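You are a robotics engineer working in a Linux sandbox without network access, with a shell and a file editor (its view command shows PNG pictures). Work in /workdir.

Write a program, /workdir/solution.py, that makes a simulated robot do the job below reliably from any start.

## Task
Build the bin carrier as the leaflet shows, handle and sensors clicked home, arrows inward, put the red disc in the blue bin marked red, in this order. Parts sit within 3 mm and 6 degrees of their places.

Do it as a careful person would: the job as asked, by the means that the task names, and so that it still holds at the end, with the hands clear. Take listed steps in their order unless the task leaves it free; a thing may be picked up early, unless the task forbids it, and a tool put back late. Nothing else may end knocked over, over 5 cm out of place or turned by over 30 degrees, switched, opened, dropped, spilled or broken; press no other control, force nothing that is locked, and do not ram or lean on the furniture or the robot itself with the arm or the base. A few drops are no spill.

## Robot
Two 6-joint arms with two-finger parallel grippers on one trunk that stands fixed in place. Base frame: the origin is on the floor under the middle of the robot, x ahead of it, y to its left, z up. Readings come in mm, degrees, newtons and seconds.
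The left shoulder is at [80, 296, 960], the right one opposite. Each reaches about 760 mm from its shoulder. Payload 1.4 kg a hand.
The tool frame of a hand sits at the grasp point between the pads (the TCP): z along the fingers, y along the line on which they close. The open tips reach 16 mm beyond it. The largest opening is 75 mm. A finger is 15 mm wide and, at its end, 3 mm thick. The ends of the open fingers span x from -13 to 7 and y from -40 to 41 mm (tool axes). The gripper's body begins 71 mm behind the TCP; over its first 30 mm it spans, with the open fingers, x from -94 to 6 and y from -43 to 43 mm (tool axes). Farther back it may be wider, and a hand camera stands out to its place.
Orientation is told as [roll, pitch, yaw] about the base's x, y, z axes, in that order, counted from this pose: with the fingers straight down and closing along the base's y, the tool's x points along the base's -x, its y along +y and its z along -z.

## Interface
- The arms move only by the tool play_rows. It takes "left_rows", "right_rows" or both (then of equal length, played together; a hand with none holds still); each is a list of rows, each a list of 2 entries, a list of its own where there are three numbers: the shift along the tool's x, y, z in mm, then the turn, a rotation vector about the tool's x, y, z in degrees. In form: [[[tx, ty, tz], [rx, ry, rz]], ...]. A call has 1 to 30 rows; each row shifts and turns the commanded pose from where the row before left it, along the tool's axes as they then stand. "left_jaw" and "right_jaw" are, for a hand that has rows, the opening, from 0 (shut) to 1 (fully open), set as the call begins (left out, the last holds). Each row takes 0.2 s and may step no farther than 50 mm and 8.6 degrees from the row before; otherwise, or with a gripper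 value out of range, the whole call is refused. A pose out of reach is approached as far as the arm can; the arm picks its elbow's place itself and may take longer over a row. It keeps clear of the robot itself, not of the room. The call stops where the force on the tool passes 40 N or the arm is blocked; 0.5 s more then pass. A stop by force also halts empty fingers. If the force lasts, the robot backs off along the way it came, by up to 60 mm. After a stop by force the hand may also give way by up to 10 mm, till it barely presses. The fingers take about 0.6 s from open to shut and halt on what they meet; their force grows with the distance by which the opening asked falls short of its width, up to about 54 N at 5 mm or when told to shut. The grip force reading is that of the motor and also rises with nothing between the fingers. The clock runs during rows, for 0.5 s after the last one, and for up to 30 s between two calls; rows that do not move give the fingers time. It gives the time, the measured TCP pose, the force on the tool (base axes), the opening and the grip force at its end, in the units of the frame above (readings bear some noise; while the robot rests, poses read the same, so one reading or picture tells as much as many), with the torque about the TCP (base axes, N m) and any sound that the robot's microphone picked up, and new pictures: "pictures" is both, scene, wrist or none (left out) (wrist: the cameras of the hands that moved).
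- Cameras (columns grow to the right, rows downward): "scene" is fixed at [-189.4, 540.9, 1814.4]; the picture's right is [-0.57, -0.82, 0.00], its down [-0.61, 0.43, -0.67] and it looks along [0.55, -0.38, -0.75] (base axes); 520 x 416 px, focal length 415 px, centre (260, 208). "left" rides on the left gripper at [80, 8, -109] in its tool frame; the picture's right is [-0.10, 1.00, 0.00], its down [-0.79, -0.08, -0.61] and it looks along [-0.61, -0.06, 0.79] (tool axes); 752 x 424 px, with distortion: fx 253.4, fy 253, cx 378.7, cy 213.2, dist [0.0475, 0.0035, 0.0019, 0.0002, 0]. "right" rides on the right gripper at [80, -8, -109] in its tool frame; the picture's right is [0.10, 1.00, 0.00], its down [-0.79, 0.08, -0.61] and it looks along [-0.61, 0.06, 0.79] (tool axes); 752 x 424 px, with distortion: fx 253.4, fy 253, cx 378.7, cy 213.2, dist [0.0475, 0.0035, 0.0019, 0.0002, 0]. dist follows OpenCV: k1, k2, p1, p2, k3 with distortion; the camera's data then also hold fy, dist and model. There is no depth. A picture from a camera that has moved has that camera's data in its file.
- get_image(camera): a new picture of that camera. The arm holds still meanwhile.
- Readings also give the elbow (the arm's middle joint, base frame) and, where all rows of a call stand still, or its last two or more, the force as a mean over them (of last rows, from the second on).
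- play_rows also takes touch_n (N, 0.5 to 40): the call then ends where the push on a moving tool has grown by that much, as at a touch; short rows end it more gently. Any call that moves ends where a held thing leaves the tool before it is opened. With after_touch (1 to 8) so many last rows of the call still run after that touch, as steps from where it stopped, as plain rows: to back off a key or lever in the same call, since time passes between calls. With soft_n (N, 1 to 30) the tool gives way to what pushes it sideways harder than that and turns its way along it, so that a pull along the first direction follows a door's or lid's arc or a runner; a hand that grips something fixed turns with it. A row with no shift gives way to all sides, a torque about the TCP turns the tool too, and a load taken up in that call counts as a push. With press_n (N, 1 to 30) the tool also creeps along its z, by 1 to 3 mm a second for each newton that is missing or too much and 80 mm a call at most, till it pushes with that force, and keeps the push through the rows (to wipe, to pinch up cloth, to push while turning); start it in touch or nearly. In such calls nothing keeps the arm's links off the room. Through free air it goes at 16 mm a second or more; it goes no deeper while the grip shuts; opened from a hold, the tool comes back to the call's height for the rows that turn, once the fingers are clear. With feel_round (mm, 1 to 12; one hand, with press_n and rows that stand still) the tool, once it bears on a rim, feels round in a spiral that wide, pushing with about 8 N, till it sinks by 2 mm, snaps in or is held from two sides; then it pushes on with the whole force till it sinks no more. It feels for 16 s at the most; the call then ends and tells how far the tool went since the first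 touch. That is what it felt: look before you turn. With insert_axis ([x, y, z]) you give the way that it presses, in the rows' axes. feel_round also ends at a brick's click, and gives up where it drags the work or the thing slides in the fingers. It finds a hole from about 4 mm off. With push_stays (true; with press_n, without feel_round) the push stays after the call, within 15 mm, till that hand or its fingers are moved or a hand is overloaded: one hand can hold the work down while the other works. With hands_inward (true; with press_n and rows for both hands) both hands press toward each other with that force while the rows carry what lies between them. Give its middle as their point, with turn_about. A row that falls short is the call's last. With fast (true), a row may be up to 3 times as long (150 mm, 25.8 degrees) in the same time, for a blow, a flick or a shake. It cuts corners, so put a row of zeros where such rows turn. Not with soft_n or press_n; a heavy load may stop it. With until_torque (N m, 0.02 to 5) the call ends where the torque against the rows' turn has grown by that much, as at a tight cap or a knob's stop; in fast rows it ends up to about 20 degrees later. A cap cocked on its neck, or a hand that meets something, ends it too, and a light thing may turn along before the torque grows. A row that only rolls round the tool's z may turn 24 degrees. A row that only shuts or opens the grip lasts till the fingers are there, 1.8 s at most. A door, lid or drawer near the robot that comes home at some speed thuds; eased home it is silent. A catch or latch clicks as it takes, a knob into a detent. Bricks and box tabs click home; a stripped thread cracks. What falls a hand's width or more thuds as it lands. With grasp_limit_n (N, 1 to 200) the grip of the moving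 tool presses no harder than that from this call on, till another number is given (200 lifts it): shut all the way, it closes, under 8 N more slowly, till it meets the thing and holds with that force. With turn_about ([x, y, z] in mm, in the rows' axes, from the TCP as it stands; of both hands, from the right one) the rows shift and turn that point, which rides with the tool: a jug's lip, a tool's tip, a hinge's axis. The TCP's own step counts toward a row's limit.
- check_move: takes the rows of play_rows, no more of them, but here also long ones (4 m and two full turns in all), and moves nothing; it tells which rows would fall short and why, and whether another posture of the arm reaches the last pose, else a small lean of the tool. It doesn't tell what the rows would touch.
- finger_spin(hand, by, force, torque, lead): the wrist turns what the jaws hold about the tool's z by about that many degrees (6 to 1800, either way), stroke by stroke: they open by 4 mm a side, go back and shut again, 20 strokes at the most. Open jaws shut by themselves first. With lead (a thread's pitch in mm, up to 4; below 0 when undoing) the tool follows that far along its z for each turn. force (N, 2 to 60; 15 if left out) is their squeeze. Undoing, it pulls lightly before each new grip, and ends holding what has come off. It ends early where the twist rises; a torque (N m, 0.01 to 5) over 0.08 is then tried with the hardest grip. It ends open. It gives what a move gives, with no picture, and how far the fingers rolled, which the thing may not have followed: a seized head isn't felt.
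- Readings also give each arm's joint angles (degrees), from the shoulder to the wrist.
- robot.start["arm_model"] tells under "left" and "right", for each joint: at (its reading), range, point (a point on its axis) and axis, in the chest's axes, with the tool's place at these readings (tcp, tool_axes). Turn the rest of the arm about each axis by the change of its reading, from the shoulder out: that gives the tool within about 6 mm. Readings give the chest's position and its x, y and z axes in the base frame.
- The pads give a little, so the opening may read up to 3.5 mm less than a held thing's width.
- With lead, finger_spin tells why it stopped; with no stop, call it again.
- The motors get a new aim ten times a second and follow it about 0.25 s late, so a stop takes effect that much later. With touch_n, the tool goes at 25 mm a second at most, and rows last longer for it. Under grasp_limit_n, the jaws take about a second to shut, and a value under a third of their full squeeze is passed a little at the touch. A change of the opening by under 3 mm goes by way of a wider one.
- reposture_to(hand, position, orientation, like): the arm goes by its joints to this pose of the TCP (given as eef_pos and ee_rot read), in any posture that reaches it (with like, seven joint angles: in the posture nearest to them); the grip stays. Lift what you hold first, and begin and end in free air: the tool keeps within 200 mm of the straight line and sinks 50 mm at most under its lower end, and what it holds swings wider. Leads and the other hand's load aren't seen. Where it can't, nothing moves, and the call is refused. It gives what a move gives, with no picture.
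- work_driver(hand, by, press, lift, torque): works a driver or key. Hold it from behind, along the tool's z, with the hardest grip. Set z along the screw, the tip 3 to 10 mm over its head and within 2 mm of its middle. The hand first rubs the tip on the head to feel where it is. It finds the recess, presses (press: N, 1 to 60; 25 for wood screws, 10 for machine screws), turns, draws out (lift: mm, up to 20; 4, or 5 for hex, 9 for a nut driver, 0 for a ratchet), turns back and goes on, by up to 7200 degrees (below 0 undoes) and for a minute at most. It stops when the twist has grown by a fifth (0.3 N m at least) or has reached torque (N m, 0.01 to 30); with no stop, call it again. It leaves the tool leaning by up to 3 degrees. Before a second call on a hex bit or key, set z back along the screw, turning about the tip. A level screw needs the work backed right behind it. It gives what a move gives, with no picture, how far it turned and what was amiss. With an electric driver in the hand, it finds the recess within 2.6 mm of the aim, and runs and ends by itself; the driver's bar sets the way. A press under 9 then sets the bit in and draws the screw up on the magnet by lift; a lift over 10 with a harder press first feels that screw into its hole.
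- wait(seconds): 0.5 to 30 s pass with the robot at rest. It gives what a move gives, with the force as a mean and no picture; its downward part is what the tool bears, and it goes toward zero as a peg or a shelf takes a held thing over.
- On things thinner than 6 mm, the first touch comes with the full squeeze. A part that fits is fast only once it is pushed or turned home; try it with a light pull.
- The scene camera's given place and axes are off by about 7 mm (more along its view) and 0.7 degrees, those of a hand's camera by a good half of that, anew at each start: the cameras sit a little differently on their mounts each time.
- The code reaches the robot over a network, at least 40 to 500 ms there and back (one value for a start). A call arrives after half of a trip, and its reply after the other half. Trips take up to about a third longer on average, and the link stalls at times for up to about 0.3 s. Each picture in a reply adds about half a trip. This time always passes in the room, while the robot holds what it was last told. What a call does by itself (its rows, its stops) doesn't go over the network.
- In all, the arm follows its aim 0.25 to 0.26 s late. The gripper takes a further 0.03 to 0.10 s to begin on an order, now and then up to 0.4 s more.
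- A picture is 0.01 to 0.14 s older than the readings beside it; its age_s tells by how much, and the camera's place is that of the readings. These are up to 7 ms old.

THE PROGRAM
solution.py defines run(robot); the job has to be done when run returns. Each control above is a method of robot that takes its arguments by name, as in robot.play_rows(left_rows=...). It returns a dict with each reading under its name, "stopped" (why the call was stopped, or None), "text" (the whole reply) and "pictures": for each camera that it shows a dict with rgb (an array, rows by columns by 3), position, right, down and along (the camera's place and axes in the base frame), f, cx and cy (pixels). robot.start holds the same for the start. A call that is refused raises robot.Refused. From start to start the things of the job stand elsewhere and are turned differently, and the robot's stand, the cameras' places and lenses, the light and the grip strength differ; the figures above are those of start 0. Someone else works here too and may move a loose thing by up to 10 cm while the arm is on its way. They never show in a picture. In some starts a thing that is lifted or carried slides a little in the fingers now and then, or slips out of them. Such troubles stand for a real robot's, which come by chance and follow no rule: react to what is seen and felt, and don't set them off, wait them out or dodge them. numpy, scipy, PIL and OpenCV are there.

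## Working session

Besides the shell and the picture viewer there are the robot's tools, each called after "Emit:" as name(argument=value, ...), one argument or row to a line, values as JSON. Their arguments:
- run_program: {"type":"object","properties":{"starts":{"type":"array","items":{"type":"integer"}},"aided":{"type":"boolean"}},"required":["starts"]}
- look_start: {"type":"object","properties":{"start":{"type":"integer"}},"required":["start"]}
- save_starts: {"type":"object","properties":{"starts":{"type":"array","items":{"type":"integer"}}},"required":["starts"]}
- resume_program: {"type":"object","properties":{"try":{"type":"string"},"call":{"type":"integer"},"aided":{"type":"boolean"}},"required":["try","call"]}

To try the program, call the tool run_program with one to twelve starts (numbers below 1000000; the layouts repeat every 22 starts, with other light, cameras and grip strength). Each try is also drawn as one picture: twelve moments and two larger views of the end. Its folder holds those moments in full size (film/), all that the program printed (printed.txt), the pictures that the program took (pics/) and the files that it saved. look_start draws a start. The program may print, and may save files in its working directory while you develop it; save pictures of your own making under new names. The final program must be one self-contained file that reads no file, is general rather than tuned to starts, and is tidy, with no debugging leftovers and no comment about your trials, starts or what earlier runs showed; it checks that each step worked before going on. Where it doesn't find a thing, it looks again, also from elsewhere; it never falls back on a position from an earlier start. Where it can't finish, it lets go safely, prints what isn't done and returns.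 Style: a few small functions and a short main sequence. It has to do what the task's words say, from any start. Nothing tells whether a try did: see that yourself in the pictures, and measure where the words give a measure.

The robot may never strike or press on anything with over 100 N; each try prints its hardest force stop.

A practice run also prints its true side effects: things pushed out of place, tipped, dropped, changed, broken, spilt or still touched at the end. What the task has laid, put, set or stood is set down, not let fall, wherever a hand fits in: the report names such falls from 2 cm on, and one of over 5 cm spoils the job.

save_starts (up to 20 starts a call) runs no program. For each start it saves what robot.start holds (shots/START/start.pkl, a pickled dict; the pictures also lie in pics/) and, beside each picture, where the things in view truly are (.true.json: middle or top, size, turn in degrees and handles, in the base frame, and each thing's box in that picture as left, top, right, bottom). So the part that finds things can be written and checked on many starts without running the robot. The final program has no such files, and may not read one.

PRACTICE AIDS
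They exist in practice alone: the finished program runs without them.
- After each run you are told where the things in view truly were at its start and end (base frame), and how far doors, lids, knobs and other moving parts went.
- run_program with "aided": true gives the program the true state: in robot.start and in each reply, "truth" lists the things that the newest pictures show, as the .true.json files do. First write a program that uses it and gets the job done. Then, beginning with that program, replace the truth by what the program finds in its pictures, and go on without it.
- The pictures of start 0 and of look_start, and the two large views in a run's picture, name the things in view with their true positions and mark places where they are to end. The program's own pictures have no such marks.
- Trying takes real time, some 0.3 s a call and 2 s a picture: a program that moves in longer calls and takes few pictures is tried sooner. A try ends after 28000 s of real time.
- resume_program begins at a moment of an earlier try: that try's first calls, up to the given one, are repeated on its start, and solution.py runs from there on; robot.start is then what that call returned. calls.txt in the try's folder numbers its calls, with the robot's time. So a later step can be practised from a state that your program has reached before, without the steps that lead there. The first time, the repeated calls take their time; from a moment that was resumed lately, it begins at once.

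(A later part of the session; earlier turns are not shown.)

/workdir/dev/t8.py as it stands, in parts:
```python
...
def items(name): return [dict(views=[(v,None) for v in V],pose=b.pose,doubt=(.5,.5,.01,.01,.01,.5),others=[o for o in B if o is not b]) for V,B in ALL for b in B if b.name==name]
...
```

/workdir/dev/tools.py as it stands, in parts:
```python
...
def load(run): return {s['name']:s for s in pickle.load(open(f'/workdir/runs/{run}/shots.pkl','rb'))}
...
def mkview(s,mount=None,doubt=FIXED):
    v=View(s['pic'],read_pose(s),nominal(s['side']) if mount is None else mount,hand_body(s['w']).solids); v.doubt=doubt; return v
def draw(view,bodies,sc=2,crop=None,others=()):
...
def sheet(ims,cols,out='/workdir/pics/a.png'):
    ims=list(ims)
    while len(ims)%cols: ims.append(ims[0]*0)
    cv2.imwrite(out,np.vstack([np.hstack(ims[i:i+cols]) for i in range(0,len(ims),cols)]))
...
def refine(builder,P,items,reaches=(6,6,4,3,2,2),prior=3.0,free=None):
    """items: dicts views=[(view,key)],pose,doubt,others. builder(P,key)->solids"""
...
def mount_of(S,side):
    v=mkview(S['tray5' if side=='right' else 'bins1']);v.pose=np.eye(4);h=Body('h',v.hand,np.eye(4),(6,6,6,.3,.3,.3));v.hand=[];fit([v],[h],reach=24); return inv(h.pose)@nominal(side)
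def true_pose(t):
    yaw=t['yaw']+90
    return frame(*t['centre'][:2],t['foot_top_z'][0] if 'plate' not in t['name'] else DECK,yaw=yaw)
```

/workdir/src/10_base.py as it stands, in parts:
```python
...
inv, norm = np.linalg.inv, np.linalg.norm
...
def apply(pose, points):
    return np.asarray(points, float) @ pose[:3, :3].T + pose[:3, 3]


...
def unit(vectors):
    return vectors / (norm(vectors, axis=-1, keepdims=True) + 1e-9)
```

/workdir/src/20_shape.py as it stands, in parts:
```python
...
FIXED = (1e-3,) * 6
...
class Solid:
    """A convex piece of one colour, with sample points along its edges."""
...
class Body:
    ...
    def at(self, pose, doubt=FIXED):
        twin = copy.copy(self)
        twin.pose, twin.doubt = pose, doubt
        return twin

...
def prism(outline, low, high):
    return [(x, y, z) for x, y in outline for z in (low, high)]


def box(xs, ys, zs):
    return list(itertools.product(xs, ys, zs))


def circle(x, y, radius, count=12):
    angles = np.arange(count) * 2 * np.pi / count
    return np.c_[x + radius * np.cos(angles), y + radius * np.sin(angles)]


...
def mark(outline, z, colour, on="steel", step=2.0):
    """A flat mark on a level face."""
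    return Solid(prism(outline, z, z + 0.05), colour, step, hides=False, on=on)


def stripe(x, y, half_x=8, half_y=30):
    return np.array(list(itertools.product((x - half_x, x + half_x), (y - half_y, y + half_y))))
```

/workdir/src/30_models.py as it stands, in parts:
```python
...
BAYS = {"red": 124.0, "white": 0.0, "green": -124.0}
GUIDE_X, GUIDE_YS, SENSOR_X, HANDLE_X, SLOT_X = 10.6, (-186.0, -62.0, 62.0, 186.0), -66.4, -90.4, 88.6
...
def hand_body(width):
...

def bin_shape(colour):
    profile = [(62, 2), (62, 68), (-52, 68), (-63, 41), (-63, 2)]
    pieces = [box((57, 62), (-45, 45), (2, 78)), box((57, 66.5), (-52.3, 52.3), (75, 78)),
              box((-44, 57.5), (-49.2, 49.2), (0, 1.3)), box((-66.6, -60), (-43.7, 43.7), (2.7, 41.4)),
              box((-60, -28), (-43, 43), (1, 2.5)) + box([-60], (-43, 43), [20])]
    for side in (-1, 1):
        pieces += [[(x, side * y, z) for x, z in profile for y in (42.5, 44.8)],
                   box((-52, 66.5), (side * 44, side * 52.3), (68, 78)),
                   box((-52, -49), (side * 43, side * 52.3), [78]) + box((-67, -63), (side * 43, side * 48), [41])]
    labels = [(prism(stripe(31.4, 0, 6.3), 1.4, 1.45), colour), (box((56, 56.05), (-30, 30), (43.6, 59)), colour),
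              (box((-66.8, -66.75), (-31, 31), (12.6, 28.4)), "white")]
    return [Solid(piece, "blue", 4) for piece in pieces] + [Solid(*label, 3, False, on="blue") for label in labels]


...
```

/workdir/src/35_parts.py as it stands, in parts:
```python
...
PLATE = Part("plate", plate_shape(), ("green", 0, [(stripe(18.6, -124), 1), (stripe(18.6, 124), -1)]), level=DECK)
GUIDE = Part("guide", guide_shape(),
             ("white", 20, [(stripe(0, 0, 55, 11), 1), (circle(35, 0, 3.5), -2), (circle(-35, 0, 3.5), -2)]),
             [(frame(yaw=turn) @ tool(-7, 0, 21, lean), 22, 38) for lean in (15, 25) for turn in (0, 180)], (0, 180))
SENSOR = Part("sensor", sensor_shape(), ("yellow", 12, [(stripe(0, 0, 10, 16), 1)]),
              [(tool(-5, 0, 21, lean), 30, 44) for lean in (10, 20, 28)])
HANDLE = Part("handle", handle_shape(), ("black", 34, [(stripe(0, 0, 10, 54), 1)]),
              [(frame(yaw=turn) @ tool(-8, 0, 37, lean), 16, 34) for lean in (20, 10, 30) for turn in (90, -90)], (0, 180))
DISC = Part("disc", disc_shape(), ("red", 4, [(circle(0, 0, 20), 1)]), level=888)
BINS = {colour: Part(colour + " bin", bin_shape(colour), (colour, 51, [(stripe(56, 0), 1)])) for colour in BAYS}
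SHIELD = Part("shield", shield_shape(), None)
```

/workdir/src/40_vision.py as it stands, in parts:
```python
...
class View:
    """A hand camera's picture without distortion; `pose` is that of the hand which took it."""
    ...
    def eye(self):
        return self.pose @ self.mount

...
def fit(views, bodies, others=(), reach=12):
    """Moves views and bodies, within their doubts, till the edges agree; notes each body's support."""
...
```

```bash
cd /workdir; for s in 6 9; do grep -v slide runs/011_start$s/log.txt | cut -c1-190 ; done
```

```text
20 <451.9 -26.0 862.0 0.0 0.0 3.8> [0.3 0.1 0.0 1.6 4.2 0.6 -1.7 2.4 0.1] [0.2 0.3 0.1 1.2 -0.6 0.3 1.7 -2.4 0.8]
22   look left <439.6 429.5 1030.2 0.1 -19.8 0.2> local [0.0 0.0 0.0 0.0 0.0 0.0] pl:0.37/142
23   look left <439.5 430.7 1030.7 -0.7 -19.9 0.3> local [-0.0 1.2 0.6 -0.8 -0.0 -0.2] pl:0.87/129 R:0.95/206 G:0.77/239 W:0.98/217
23 shield [[110 0.7] [66 0.3] [41 0.2] [47 0.3] [72 0.1] [110 0.7] [72 0.1] [109 0.7] [66 0.3]]
23 plate <452.4 -22.7 861.9 -0.0 -0.0 3.8>
23 red bin <460.9 546.4 856.0 -0.0 0.0 1.3>
23 green bin <466.9 272.3 856.0 -0.0 0.0 1.2>
23 white bin <463.8 409.5 856.2 -0.0 -0.0 1.2>
23 shield <582.2 410.4 855.2 -0.0 -0.5 2.0>
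26   look right <434.6 -209.9 907.4 0.2 -17.9 3.5> local [1.1 2.7 -0.0 0.3 -0.0 -0.2] pl:0.90/439
32   look left <412.7 162.9 908.3 0.4 -18.1 3.5> local [0.5 4.7 -0.2 -0.2 0.1 -0.1] pl:0.87/423 G:0.67/163 W:0.57/54 sh:0.00/37
45   look right <368.2 -209.9 927.6 0.0 -19.2 -0.3> local [-4.3 3.2 -0.1 0.2 -0.1 0.1] pl:0.89/486 sh:0.65/19
50   look left <369.6 163.2 928.6 0.3 -19.0 -0.4> local [-2.3 3.8 -0.7 -0.2 0.1 -0.6] pl:0.90/504 G:0.72/201 W:0.72/104 sh:0.00/44
54   look right <475.6 -176.7 938.0 -0.7 9.2 -60.9> local [-1.0 2.4 -0.3 -0.7 0.6 -0.3] pl:0.90/233
56   look right <500.1 -184.1 927.2 0.8 -11.4 -0.1> local [-2.0 2.7 -1.9 0.2 0.6 -0.1] pl:0.84/172
58 tilt 14
61   look left <584.1 375.4 983.7 15.3 16.7 -83.4> local [-2.3 3.8 -0.7 -0.2 0.1 -0.6] pl:0.41/15 R:0.67/17 G:0.50/89 W:0.45/132 sh:0.23/96
61 <582.2 410.4 855.2 -0.0 -0.5 2.0>
61 tilt 9
66   look left <585.4 375.5 942.2 10.5 17.3 -84.8> local [-2.3 3.8 -0.7 -0.2 0.1 -0.6] G:0.43/41 W:0.46/75 sh:0.00/41
66 <582.2 410.4 855.2 -0.0 -0.5 2.0>
68   look left <592.8 375.4 942.7 11.8 17.2 -85.1> local [-2.3 3.8 -0.7 -0.2 0.1 -0.6] W:0.24/39 sh:0.00/13
68 <582.2 410.4 855.2 -0.0 -0.5 2.0> 5.5
68 tilt 10
69 10 [[7.0 0.6 -8.7] [-0.1 -0.2 -1.0]] [-5.5 -0.1 -4.0]
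70   look left <589.7 376.0 944.5 11.1 17.2 -85.6> local [-2.3 3.8 -0.7 -0.2 0.1 -0.6] G:0.55/80 W:0.19/50 sh:0.00/19
70 [[10.1 -0.3 -0.6] [-0.5 -10.8 -0.7]]
70 tilt 11
71 20 [[6.4 -1.8 -17.2] [-0.1 1.0 -1.5]] [-1.7 1.0 -4.2]
72   look left <583.3 368.1 951.1 13.1 16.9 -86.9> local [-8.1 -1.8 4.5 -0.3 -1.9 -1.9] G:0.61/86 W:0.20/52 sh:0.00/10
72 [[10.1 -0.3 -0.6] [-0.5 -10.8 -0.7]]
72 tilt 17
73 35 [[-8.9 -4.5 -19.0] [-0.2 5.5 -2.8]] [10.8 -1.2 -0.6]
74   look left <580.9 372.0 947.4 8.3 16.8 -86.5> local [-0.9 -0.7 -7.3 -0.6 2.1 -0.3] pl:0.41/12 G:0.65/70 W:0.65/142 sh:0.00/19
74 [[10.1 -0.3 -0.6] [-0.5 -10.8 -0.7]]
74 tilt 15
75 60 [[-8.7 -4.9 -37.3] [-2.2 6.9 -1.4]] [-9.4 1.9 -9.7]
76   look left <578.7 371.2 963.2 7.7 15.8 -87.2> local [3.8 -0.1 -10.0 -0.1 3.2 -0.5] pl:0.78/28 G:0.66/101 W:0.49/126 sh:0.00/13
76 [[10.1 -0.3 -0.6] [-0.5 -10.8 -0.7]]
76 tilt 15
78   look left <561.4 384.9 1042.7 17.8 14.0 -82.3> local [4.4 13.6 0.7 -0.6 -0.5 0.5] pl:0.18/17 R:0.33/26 G:0.83/156 W:0.25/138 sh:0.00/35
78 93.3 7.7
20 <518.9 -6.5 862.0 0.0 0.0 -1.9> [0.2 0.1 0.1 1.3 1.3 -2.1 0.4 2.2 1.0] [0.2 0.2 0.0 1.0 1.3 0.2 -0.4 -2.2 0.8]
22   look left <439.7 429.0 1031.1 0.1 -20.0 0.0> local [0.0 0.0 0.0 0.0 0.0 0.0] pl:0.54/305
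23   look left <439.1 429.9 1030.8 -0.5 -20.3 0.2> local [-0.6 0.9 -0.2 -0.6 -0.3 -0.0] pl:0.92/291 R:0.95/186 G:0.95/171 W:0.99/192
23 shield [[108 0.6] [93 0.3] [51 0.1] [51 0.2] [60 0.2] [108 0.6] [61 0.2] [106 0.6] [92 0.3]]
23 plate <518.6 -4.4 861.9 -0.0 -0.0 -1.7>
23 red bin <441.6 557.2 855.9 0.0 0.0 -0.2>
23 green bin <439.9 282.8 855.9 -0.0 0.0 -0.7>
23 white bin <440.5 420.1 856.3 -0.0 -0.0 -0.4>
23 shield <558.8 417.1 855.5 -0.0 -0.3 0.4>
26   look right <482.9 -190.0 908.2 0.3 -17.9 -1.4> local [-0.2 1.3 -0.3 0.2 -0.1 0.1] pl:0.92/523
32   look left <496.2 181.7 909.8 -0.1 -18.3 -2.2> local [-0.4 -0.0 -0.0 -0.3 -0.1 -0.3] pl:0.88/463 G:0.87/123 sh:0.87/44
52   look right <370.7 -191.7 931.3 0.5 -19.3 0.1> local [-4.5 1.3 -0.5 0.1 -0.3 0.5] pl:0.89/531 sh:0.23/17
57   look left <371.9 182.0 929.3 -0.1 -18.9 0.2> local [-2.4 1.8 -0.5 -0.3 -0.2 -0.5] pl:0.89/507 G:0.65/187 W:0.65/79 sh:0.00/35
61   look right <474.8 -158.3 938.0 -0.6 9.4 -60.8> local [-1.1 0.5 -1.4 -0.6 0.3 -0.2] pl:0.94/238
63   look right <500.6 -165.2 929.9 0.6 -11.1 0.1> local [-2.1 1.2 -1.4 0.0 0.5 0.2] pl:0.96/198
65 tilt 9
68   look left <560.8 382.8 978.1 8.6 17.2 -86.5> local [-0.0 0.1 -2.6 -0.5 0.4 -0.2] pl:0.89/29 R:0.47/29 G:0.45/81 W:0.58/181 sh:0.01/41
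68 <558.4 418.7 855.6 -0.0 -0.3 0.6>
68 tilt 3
70   look left <558.8 384.0 951.2 5.1 17.6 -87.4> local [0.2 1.1 4.6 -0.5 -0.9 0.2] pl:0.76/11 G:0.61/66 W:0.44/120 sh:0.00/104
70 <558.4 418.7 855.6 -0.0 -0.3 0.6>
72   look left <555.7 382.8 947.7 3.7 18.0 -89.0> local [-1.2 -0.8 0.4 -0.3 -0.4 -0.4] pl:0.92/14 R:0.70/28 G:0.50/61 W:0.53/135 sh:0.00/78
72 <558.4 418.7 855.6 -0.0 -0.3 0.6> 2.7
72 tilt 5
73 10 [[-2.6 0.5 -5.3] [0.1 1.7 -0.6]] [-0.7 0.2 -0.3]
74   look left <555.6 383.9 948.0 3.7 17.6 -88.9> local [-1.2 -1.1 0.1 -0.7 -0.4 -0.5] pl:0.92/14 R:0.70/28 G:0.47/59 W:0.50/131 sh:0.00/42
74 [[-2.5 -0.9 4.1] [0.0 -3.2 -0.8]]
74 tilt 6
75 20 [[-1.8 -1.2 -13.6] [-0.5 2.4 -0.7]] [-2.0 0.9 -2.7]
76   look left <556.5 382.5 950.0 4.1 17.4 -88.8> local [-1.2 -1.1 0.1 -0.7 -0.4 -0.5] pl:0.84/15 R:0.70/25 G:0.47/55 W:0.55/140 sh:0.00/65
76 [[-2.5 -0.9 4.1] [0.0 -3.2 -0.8]]
76 tilt 8
77 35 [[-1.3 -2.6 -24.4] [-1.4 3.3 -0.9]] [12.3 0.4 -2.8]
78   look left <553.8 383.1 953.1 5.2 16.3 -88.9> local [-4.3 0.9 -0.9 -0.8 -0.4 -0.9] pl:0.76/17 R:0.27/22 G:0.54/66 W:0.56/148 sh:0.00/35
78 [[-2.5 -0.9 4.1] [0.0 -3.2 -0.8]]
78 tilt 12
79 60 [[-4.1 -4.8 -35.7] [-2.5 5.6 -1.4]] [-4.4 1.7 -7.4]
80   look left <550.5 382.9 970.2 7.6 15.7 -88.3> local [-8.0 4.8 1.4 -0.3 -1.0 -0.8] pl:0.38/16 R:0.71/28 G:0.70/103 W:0.54/141 sh:0.00/55
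80 [[-2.5 -0.9 4.1] [0.0 -3.2 -0.8]]
80 tilt 15
82   look left <535.7 385.4 1036.0 14.7 14.4 -85.3> local [-9.3 10.7 -1.8 -0.7 -0.3 -0.9] pl:0.00/14 R:0.86/63 G:0.83/148 W:0.85/191 sh:0.00/77
82 108.2 8.0
```

```bash
cd /workdir && cat > dev/v.py <<'EOF'
import sys,cv2,numpy as np,glob
# v.py run:n[:x,y,w,h,scale] ...
ims=[]
for a in sys.argv[1:]:
    p=a.split(':'); r,s=p[0].split('.'); f=f'/workdir/runs/{int(r):03d}_start{s}/'
    if p[1].endswith('r'):
        import pickle; im=pickle.load(open(f+'v%03d.pkl'%int(p[1][:-1]),'rb'))['pic']['rgb'][::-1,::-1,::-1]; im=(255*(im/255)**.7).astype(np.uint8)
    else: im=cv2.imread(f+'v%03d.jpg'%int(p[1]))
    if len(p)>2:
        x,y,w,h,sc=map(float,p[2].split(',')); im=cv2.resize(im[int(y):int(y+h),int(x):int(x+w)],None,fx=sc,fy=sc,interpolation=cv2.INTER_CUBIC)
    ims.append(im)
H=max(i.shape[0] for i in ims);W=max(i.shape[1] for i in ims); cols=max(1,min(len(ims),1560//W))
ims=[cv2.copyMakeBorder(i,0,H-i.shape[0],0,W-i.shape[1],0) for i in ims]
while len(ims)%cols: ims.append(ims[0]*0)
cv2.imwrite('/workdir/pics/a.png',np.vstack([np.hstack(ims[i:i+cols]) for i in range(0,len(ims),cols)]))
EOF
python3 dev/v.py 11.9:68 11.9:70 11.9:61r:250,150,251,141,3 11.9:63r:250,230,251,141,3
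```

```text
(no output)
```

View /workdir/pics/a.png

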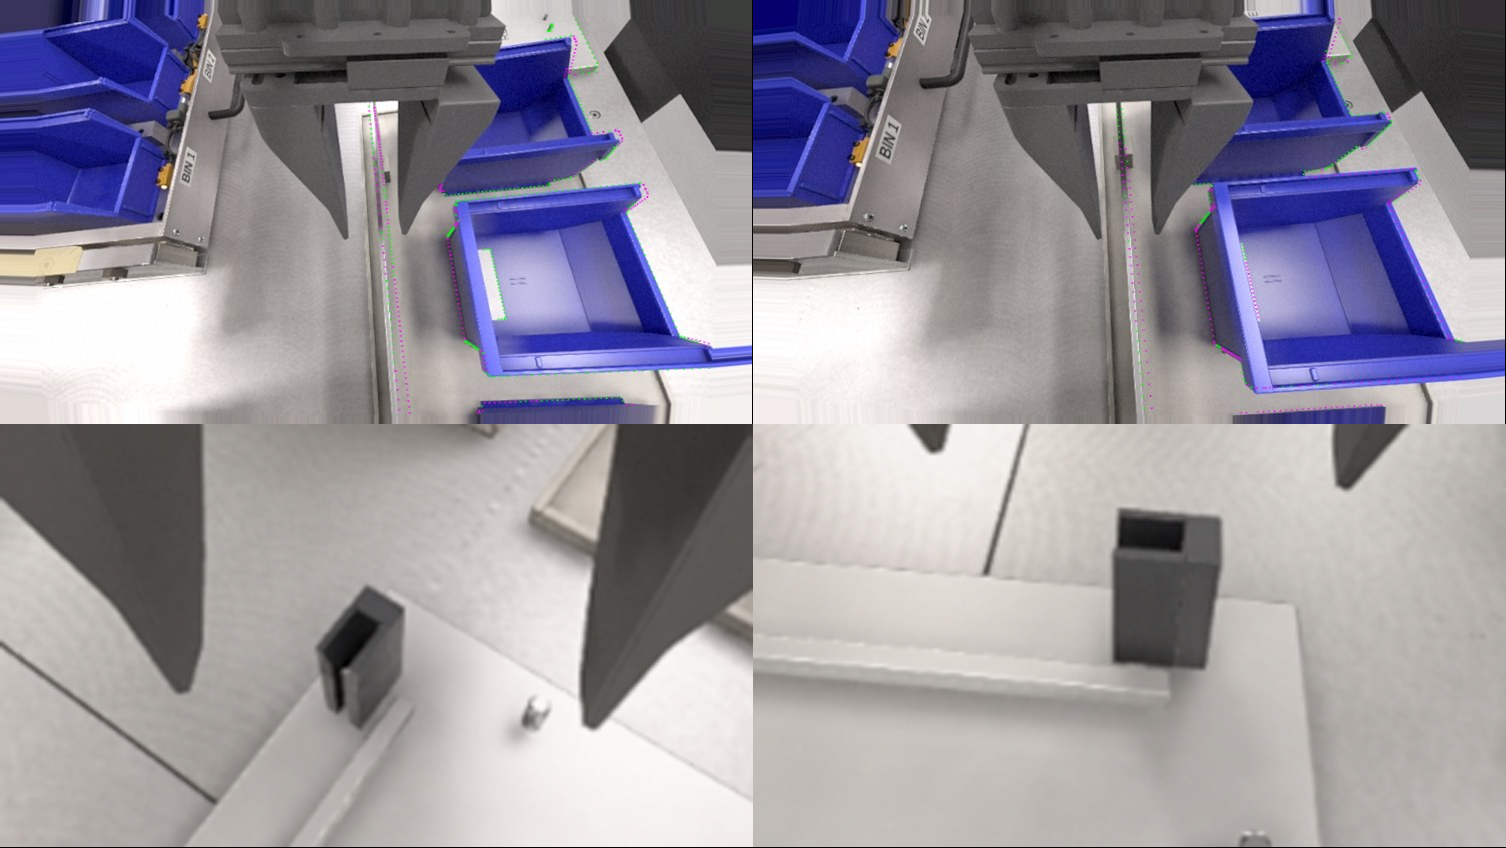

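```bash
cd /workdir && cat >> dev/tools.py <<'EOF'
KINDS={k.name:k for k in [PLATE,GUIDE,SENSOR,HANDLE,DISC,SHIELD,*BINS.values()]}
def vload(run,n):
    r,s=run.split('.'); d=pickle.load(open(f'/workdir/runs/{int(r):03d}_start{s}/v{n:03d}.pkl','rb'))
    v=View(d['pic'],d['pose'],d['mount'],hand_body(d['w']).solids[1:]); return v,d
_B=Body
def Body(name,solids,pose=None,doubt=FIXED): return _B(name,solids).at(pose,doubt)
def moved(sol,T):
    o=copy.copy(sol); o.corners=apply(T,sol.corners); o.planes=sol.planes@inv(T); s=sol.samples.copy(); s[:,:3]=apply(T,s[:,:3])
    for k in (3,6,9): s[:,k:k+3]=s[:,k:k+3]@T[:3,:3].T
    o.samples=s; return o
EOF
cat > dev/t16.py <<'EOF'
exec(open('dev/tools.py').read())
P=dict(wy=44.8,wyb=44,bx=58,bxt=60,fx=-48,lowx=-67,lowz=41.4,chin=-66.7,chinz=2.7,toe=-44,heel=57.5,ry=52.3,rz=68,fy=49.2,sx=31.4,sz=1.4,kx=56,kz=51.3,fry=47.7,fx2=-50,fz2=74,fwy=43.7,top=77,lipz=75,fry2=52)
def one(P,colour):
    g=type('g',(),P)
    side=[(g.bx,g.wyb,2),(g.bxt,g.wy,g.rz),(-52,g.wy,g.rz),(-63,g.wy,g.lowz),(-63,g.wyb,2)]
    parts=[box((g.bx-1,g.bx),(-g.wyb,g.wyb),[2])+box((g.bxt-2,g.bxt),(-g.wy,g.wy),[78]),box((57,66.5),(-g.ry,g.ry),(g.lipz,78)),box((g.toe,g.heel),(-g.fy,g.fy),(0,g.sz-.1)),
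      box((g.chin+.1,-60),(-g.fwy,g.fwy),(g.chinz,g.lowz)),box((-60, -28), (-43, 43), (1, 2.5)) + box([-60], (-43, 43), [20])]
    for s in (-1,1):
        parts+=[[(x,s*(y-d),z) for x,y,z in side for d in (0,2)],box((g.fx,66.5),(s*44,s*g.ry),(g.rz,g.top)),
                [(x+d,s*y,z) for x,z,yy in [(g.fx2,g.fz2,g.fry2),(g.lowx,g.lowz,g.fry)] for y in (43,yy) for d in (0,3)]]
    S=[Solid(c,'blue',4.1) for c in parts]
    S+=[mark(stripe(g.sx,0,6.3,30.3),g.sz,colour,'blue',3.1),Solid(box((g.kx,g.kx+.05),(-30.3,30.3),(g.kz-7.7,g.kz+7.7)),colour,3.1,False,on='blue'),
        Solid(box((g.chin,g.chin+.05),(-31,31),(12.6,28.4)),'white',3.1,False,on='blue')]
    return S
TR={};items=[]
def add(v,truth):
    tr=sorted([t for t in truth if t['name']=='carrier bin'],key=lambda t:-t['centre'][1]); assert len(tr)==3
    key=tuple(tuple(t['centre']) for t in tr); T=true_pose(tr[1]); TR[key]=[inv(T)@true_pose(t) for t in tr]
    items.append(dict(view=v,key=key,pose=T,T=T,doubt=(9,9,5,.7,.7,1.5)))
def B(P,key): return [moved(s,T) for T,c in zip(TR[key],BAYS) for s in one(P,c)]
for run,ns in (('11.9',(23,32,68,70)),('11.6',(23,61,50))):
    for n in ns:
        v,d=vload(run,n); add(v,vload(run,23)[1]['truth']); it=items[-1]; it['pose']=dict(d['after'])['white bin']
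        b=Body('b',B(P,it['key']),it['pose'],it['doubt']); fit([v],[b],reach=18); it['pose0']=it['pose']; it['pose']=b.pose; print(run,n,b.support)
for r,n,p in pickle.load(open('dev/binV.pkl','rb')):
    if r!='006_start6':
        S=load(r); v=mkview(S[n],mount_of(S,'left')); v.pose=p; add(v,S['bins1']['truth'])
refine(B,P,items,(4,3,2,2,2),prior=4)
sheet([draw(it['view'],[Body('p',B(P,it['key']),it['pose'])],2,(380,0,372,424)) for it in (items[2],items[5])],2)
EOF
sed -i "s/v.hand=\[\];fit(\[v\],\[h\]/v.hand=[hand_body(0).solids[1]];fit([v],[h]/" dev/tools.py; time python3 dev/t16.py
```

```text
11.9 23 0.7709808861330074
11.9 32 0.5181908817029037
11.9 68 0.561080053002447
11.9 70 0.4488144669065884
11.6 23 0.7859602828804582
11.6 61 0.5768884938056668
11.6 50 0.6273562718640087
support 0.88 resid 0.21 {'wy': 44.16, 'wyb': 45.39, 'bx': 59.78, 'bxt': 66.21, 'fx': -48.54, 'lowx': -66.1, 'lowz': 40.66, 'chin': -66.34, 'chinz': 4.6, 'toe': -44.03, 'heel': 57.75, 'ry': 52.43, 'rz': 68.5, 'fy': 49.22, 'sx': 31.91, 'sz': 1.14, 'kx': 56.55, 'kz': 50.93, 'fry': 47.7, 'fx2': -49.18, 'fz2': 73.99, 'fwy': 43.84, 'top': 77.34, 'lipz': 70.22, 'fry2': 53.4}
real	1m5.077s
user	1m4.932s
sys	0m0.432s
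```

View /workdir/pics/a.png

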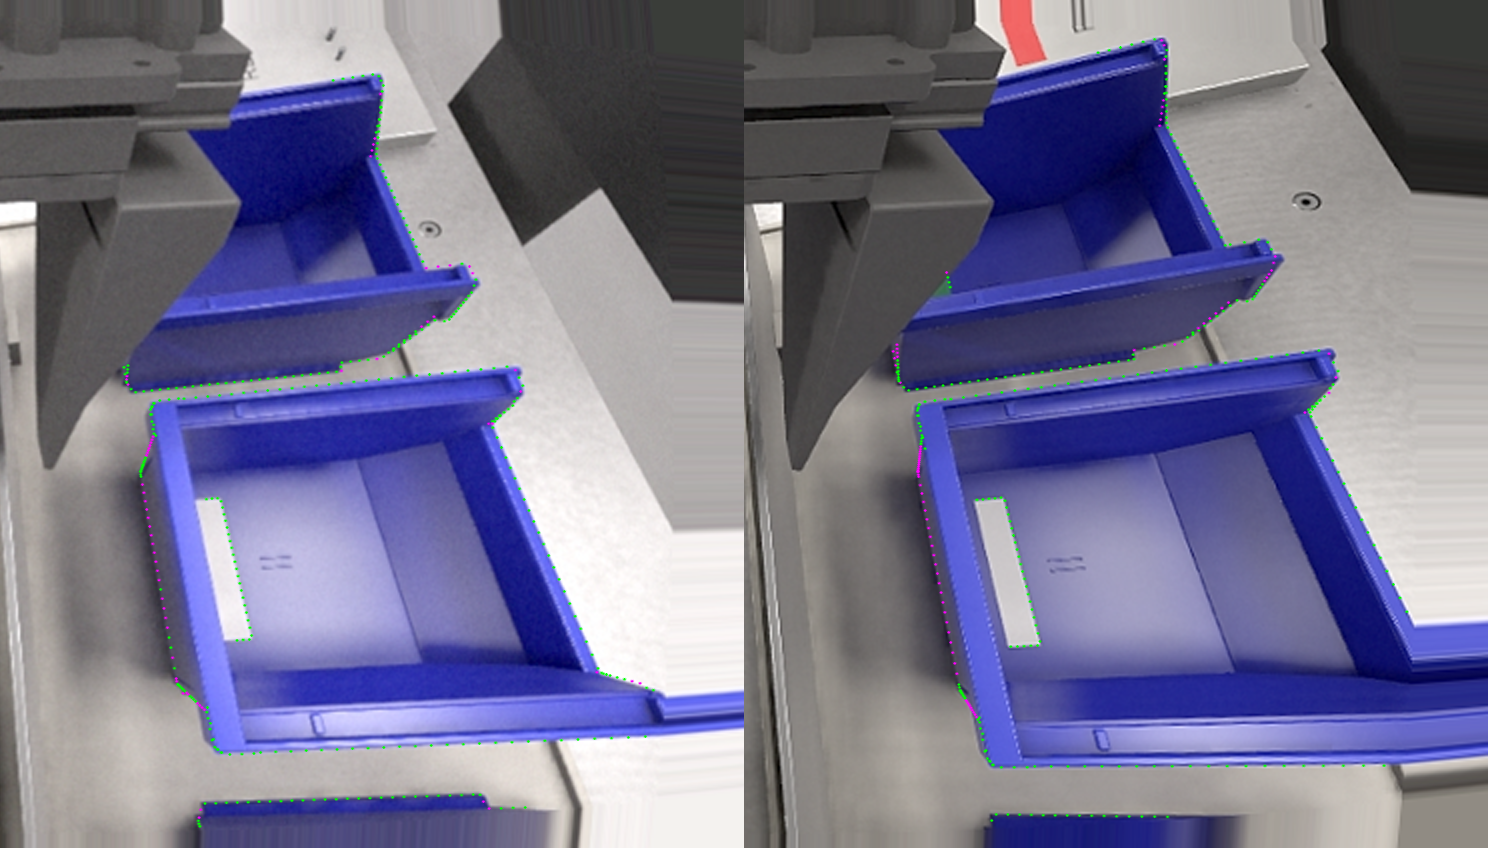

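```bash
cd /workdir && python3 - <<'EOF'
s=open('src/30_models.py').read()
i,j=s.index('def bin_shape'),s.index('    labels = ')
s=s[:i]+'''def bin_shape(colour):
    profile = [(59, 2), (59, 68), (-50, 68), (-63, 41), (-63, 3)]
    pieces = [box((57, 59), (-45, 45), (2, 78)), box((57, 66.5), (-52.4, 52.4), (72, 78)),
              box((-44, 57.7), (-49.2, 49.2), (0, 1.2)), box((-66.4, -60), (-43.8, 43.8), (3.5, 41)),
              box((-60, -28), (-43, 43), (1, 2.5)) + box([-60], (-43, 43), [20])]
    for side in (-1, 1):
        pieces += [[(x, side * y, z) for x, z in profile for y in (42.5, 44.8)],
                   box((-48.5, 66.5), (side * 44, side * 52.4), (68.5, 77.4)),
                   box((-49, -46), (side * 44, side * 53), [74]) + box((-66, -63), (side * 43, side * 48), [41])]
'''+s[j:].replace("stripe(31.4, 0, 6.3), 1.4, 1.45","stripe(31.8, 0, 6.3), 1.25, 1.3").replace("box((56, 56.05), (-30, 30), (43.6, 59))","box((56.45, 56.5), (-30, 30), (43.3, 58.6))").replace("(-66.8, -66.75)","(-66.55, -66.5)")
open('src/30_models.py','w').write(s)
EOF
cat > dev/t17.py <<'EOF'
exec(open('dev/tools.py').read())
P=dict(sx=18.6,gx=10.6,gh=10.5,snx=-66.4,shh=5,hx=-90.4,hh=8,px0=83,px1=94,py0=157.5,py1=178,ph=39,th=9.1,ex=101,ex2=101,ey=199,bx=101,by=199,r0=78,r1=81,rh=5,ry=170,sz=0)
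def B(P,k=None):
    g=type('g',(),P)
    solids = [Solid(box((-g.ex, g.ex2), (-g.ey, g.ey), [0])+box((-g.bx, g.bx), (-g.by, g.by), [-g.th]), "steel", 8.1, hides=False, creases=True)]
    solids += [mark(stripe(g.sx, y), g.sz, colour) for colour, y in BAYS.items()]
    solids += [Solid(box((g.px0, g.px1), (side * g.py0, side * g.py1), [0,g.ph]), "black") for side in (-1, 1)]
    solids += [Solid(box((g.r0, g.r1), (-g.ry,g.ry), [0,g.rh]), "steel",8.1,creases=True)]
    pins = [(g.gx + dx*35, y, 3, g.gh) for y in GUIDE_YS for dx in (-1, 1)]
    pins += [(g.snx, y + dy*9, 1.9, g.shh) for y in BAYS.values() for dy in (-1, 1)]
    pins += [(g.hx, y*45, 3, g.hh) for y in (-1, 1)]
    return solids + [Solid(prism(circle(x, y, r), 0, h), "black", 2, hides=False) for x, y, r, h in pins]
items=[]
for run,ns in (('11.9',(26,32,52,57,61,63)),('11.6',(26,32,45,50,54,56))):
    for n in ns:
        v,d=vload(run,n); items.append(dict(view=v,pose=d['after'][0][1],doubt=(5,)*6))
refine(B,P,items,(4,3,2,2,2,2),free=[k for k in P if k not in('sx','sz')])
sheet([draw(it['view'],[Body('p',B(P),it['pose'])],3,c) for it,c in ((items[4],(200,180,250,160)),(items[5],(200,230,250,160)))],2)
EOF
python3 dev/t17.py; ls runs/003_start0 runs/004_start0 runs/002_start0 | tr '\n' ' '
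```

```text
support 0.87 resid 0.24 {'gx': 10.56, 'gh': 10.64, 'snx': -66.44, 'shh': 6.24, 'hx': -90.42, 'hh': 7.93, 'px0': 82.95, 'px1': 94.49, 'py0': 157.39, 'py1': 177.64, 'ph': 38.89, 'th': 9.4, 'ex': 100.74, 'ex2': 101.2, 'ey': 199.07, 'bx': 101.1, 'by': 199.0, 'r0': 80.8, 'r1': 80.62, 'rh': 1.58, 'ry': 169.07}
runs/002_start0: bins.png calls.txt film film.png leaf_hi320.png leaf_hi410.png leaf_hi500.png leaf_hi590.png leaf_lo320.png leaf_lo410.png leaf_lo500.png leaf_lo590.png pics plate.png plate2.png printed.txt shots.pkl solution.py tray.png  runs/003_start0: b1.png b2.png b3.png calls.txt film film.png guides.png handle.png hi1.png hi2.png lo1.png lo2.png p1.png p2.png p3.png p4.png p5.png p6.png p7.png parts.png pics printed.txt shots.pkl solution.py  runs/004_start0: calls.txt film film.png lj0.png lj15.png lj30.png lj50.png lj75.png pics printed.txt push.png rj0.png rj15.png rj30.png rj50.png rj75.png shots.pkl solution.py 
```

View /workdir/pics/a.png

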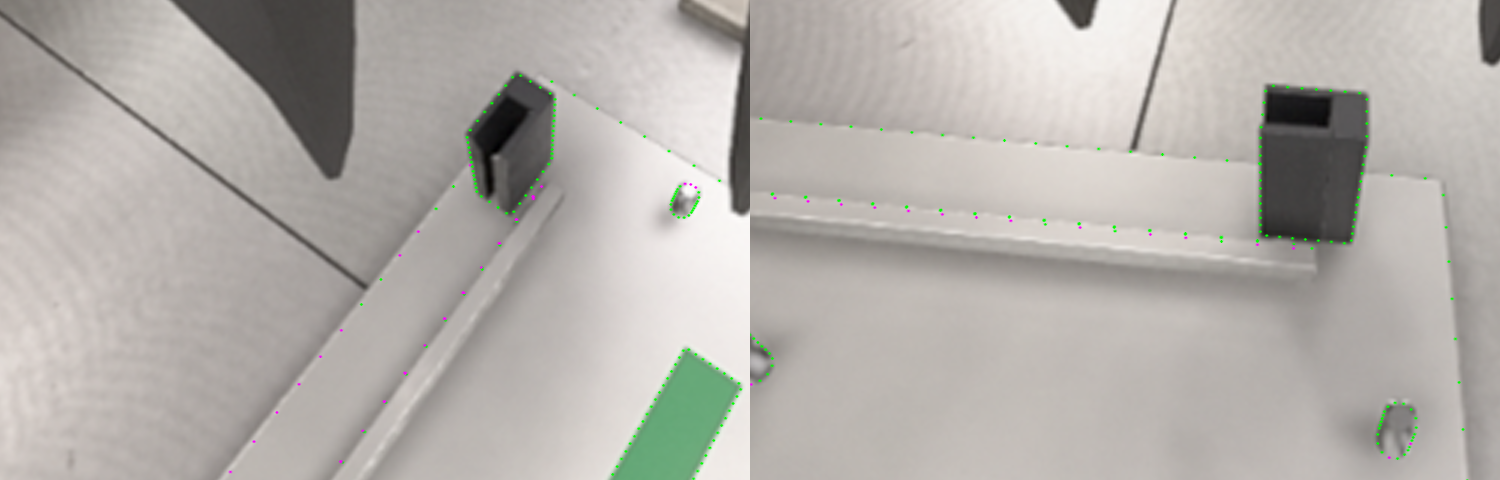

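```bash
cd /workdir && cat > /tmp/t.py <<'EOF'
exec(open('dev/tools.py').read())
def tri(obs):
    A=np.zeros((3,3));b=np.zeros(3)
    for run,n,u,w in obs:
        v,d=vload(run,n); E=inv(d['after'][0][1])@v.eye(); r=unit(E[:3,:3]@inv(v.lens)@[751-u,423-w,1]); M=np.eye(3)-np.outer(r,r); A+=M; b+=M@E[:3,3]; print(E[:3,3],[E[:3,3]+r*(z-E[2,3])/r[2] for z in (4,8,12)])
    return np.linalg.solve(A,b)
print(tri([('11.9',61,200+562/3,180+191/3),('11.9',63,200+564/3,230+266/3)]))
print(tri([('11.9',61,200+548/3,180+180/3),('11.9',63,200+564/3,230+242/3)]))
EOF
python3 /tmp/t.py; sed -i 's/r0=78,r1=81,rh=5/r0=70,r1=76,rh=8/; s/((items\[4\],(200,180,250,160)),(items\[5\],(200,230,250,160)))/((items[0],(100,60,250,160)),(items[5],(200,230,250,160)))/' dev/t17.py; python3 dev/t17.py; python3 - <<'EOF'
import cv2,numpy as np
a=cv2.imread('/workdir/pics/a.png'); im=cv2.imread('/workdir/runs/006_start6/tray3.png')[75:175,515:715]; im2=cv2.imread('/workdir/runs/002_start0/leaf_lo590.png')
b=np.hstack([cv2.resize(im,(748,424),interpolation=cv2.INTER_CUBIC),im2])
cv2.imwrite('/workdir/pics/a.png',np.vstack([a,b]))
EOF
```

```text
[  40.3 -102.8  199. ] [array([  73.6, -169.6,    4. ]), array([  72.9, -168.3,    8. ]), array([  72.2, -166.9,   12. ])]
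[  -1.6 -166.2  162. ] [array([  74.9, -170. ,    4. ]), array([  72.9, -169.9,    8. ]), array([  71. , -169.8,   12. ])]
[  73.7 -169.6    5.3]
[  40.3 -102.8  199. ] [array([  78.5, -170.1,    4. ]), array([  77.7, -168.7,    8. ]), array([  76.9, -167.4,   12. ])]
[  -1.6 -166.2  162. ] [array([  80.2, -169.7,    4. ]), array([  78.1, -169.7,    8. ]), array([  76. , -169.6,   12. ])]
[  78.2 -169.4    7.2]
support 0.88 resid 0.2 {'gx': 10.46, 'gh': 10.8, 'snx': -66.58, 'shh': 6.09, 'hx': -90.57, 'hh': 7.75, 'px0': 82.89, 'px1': 94.3, 'py0': 157.27, 'py1': 177.6, 'ph': 39.18, 'th': 8.76, 'ex': 100.94, 'ex2': 101.42, 'ey': 199.07, 'bx': 101.43, 'by': 199.0, 'r0': 73.34, 'r1': 77.46, 'rh': 5.97, 'ry': 169.68}
```

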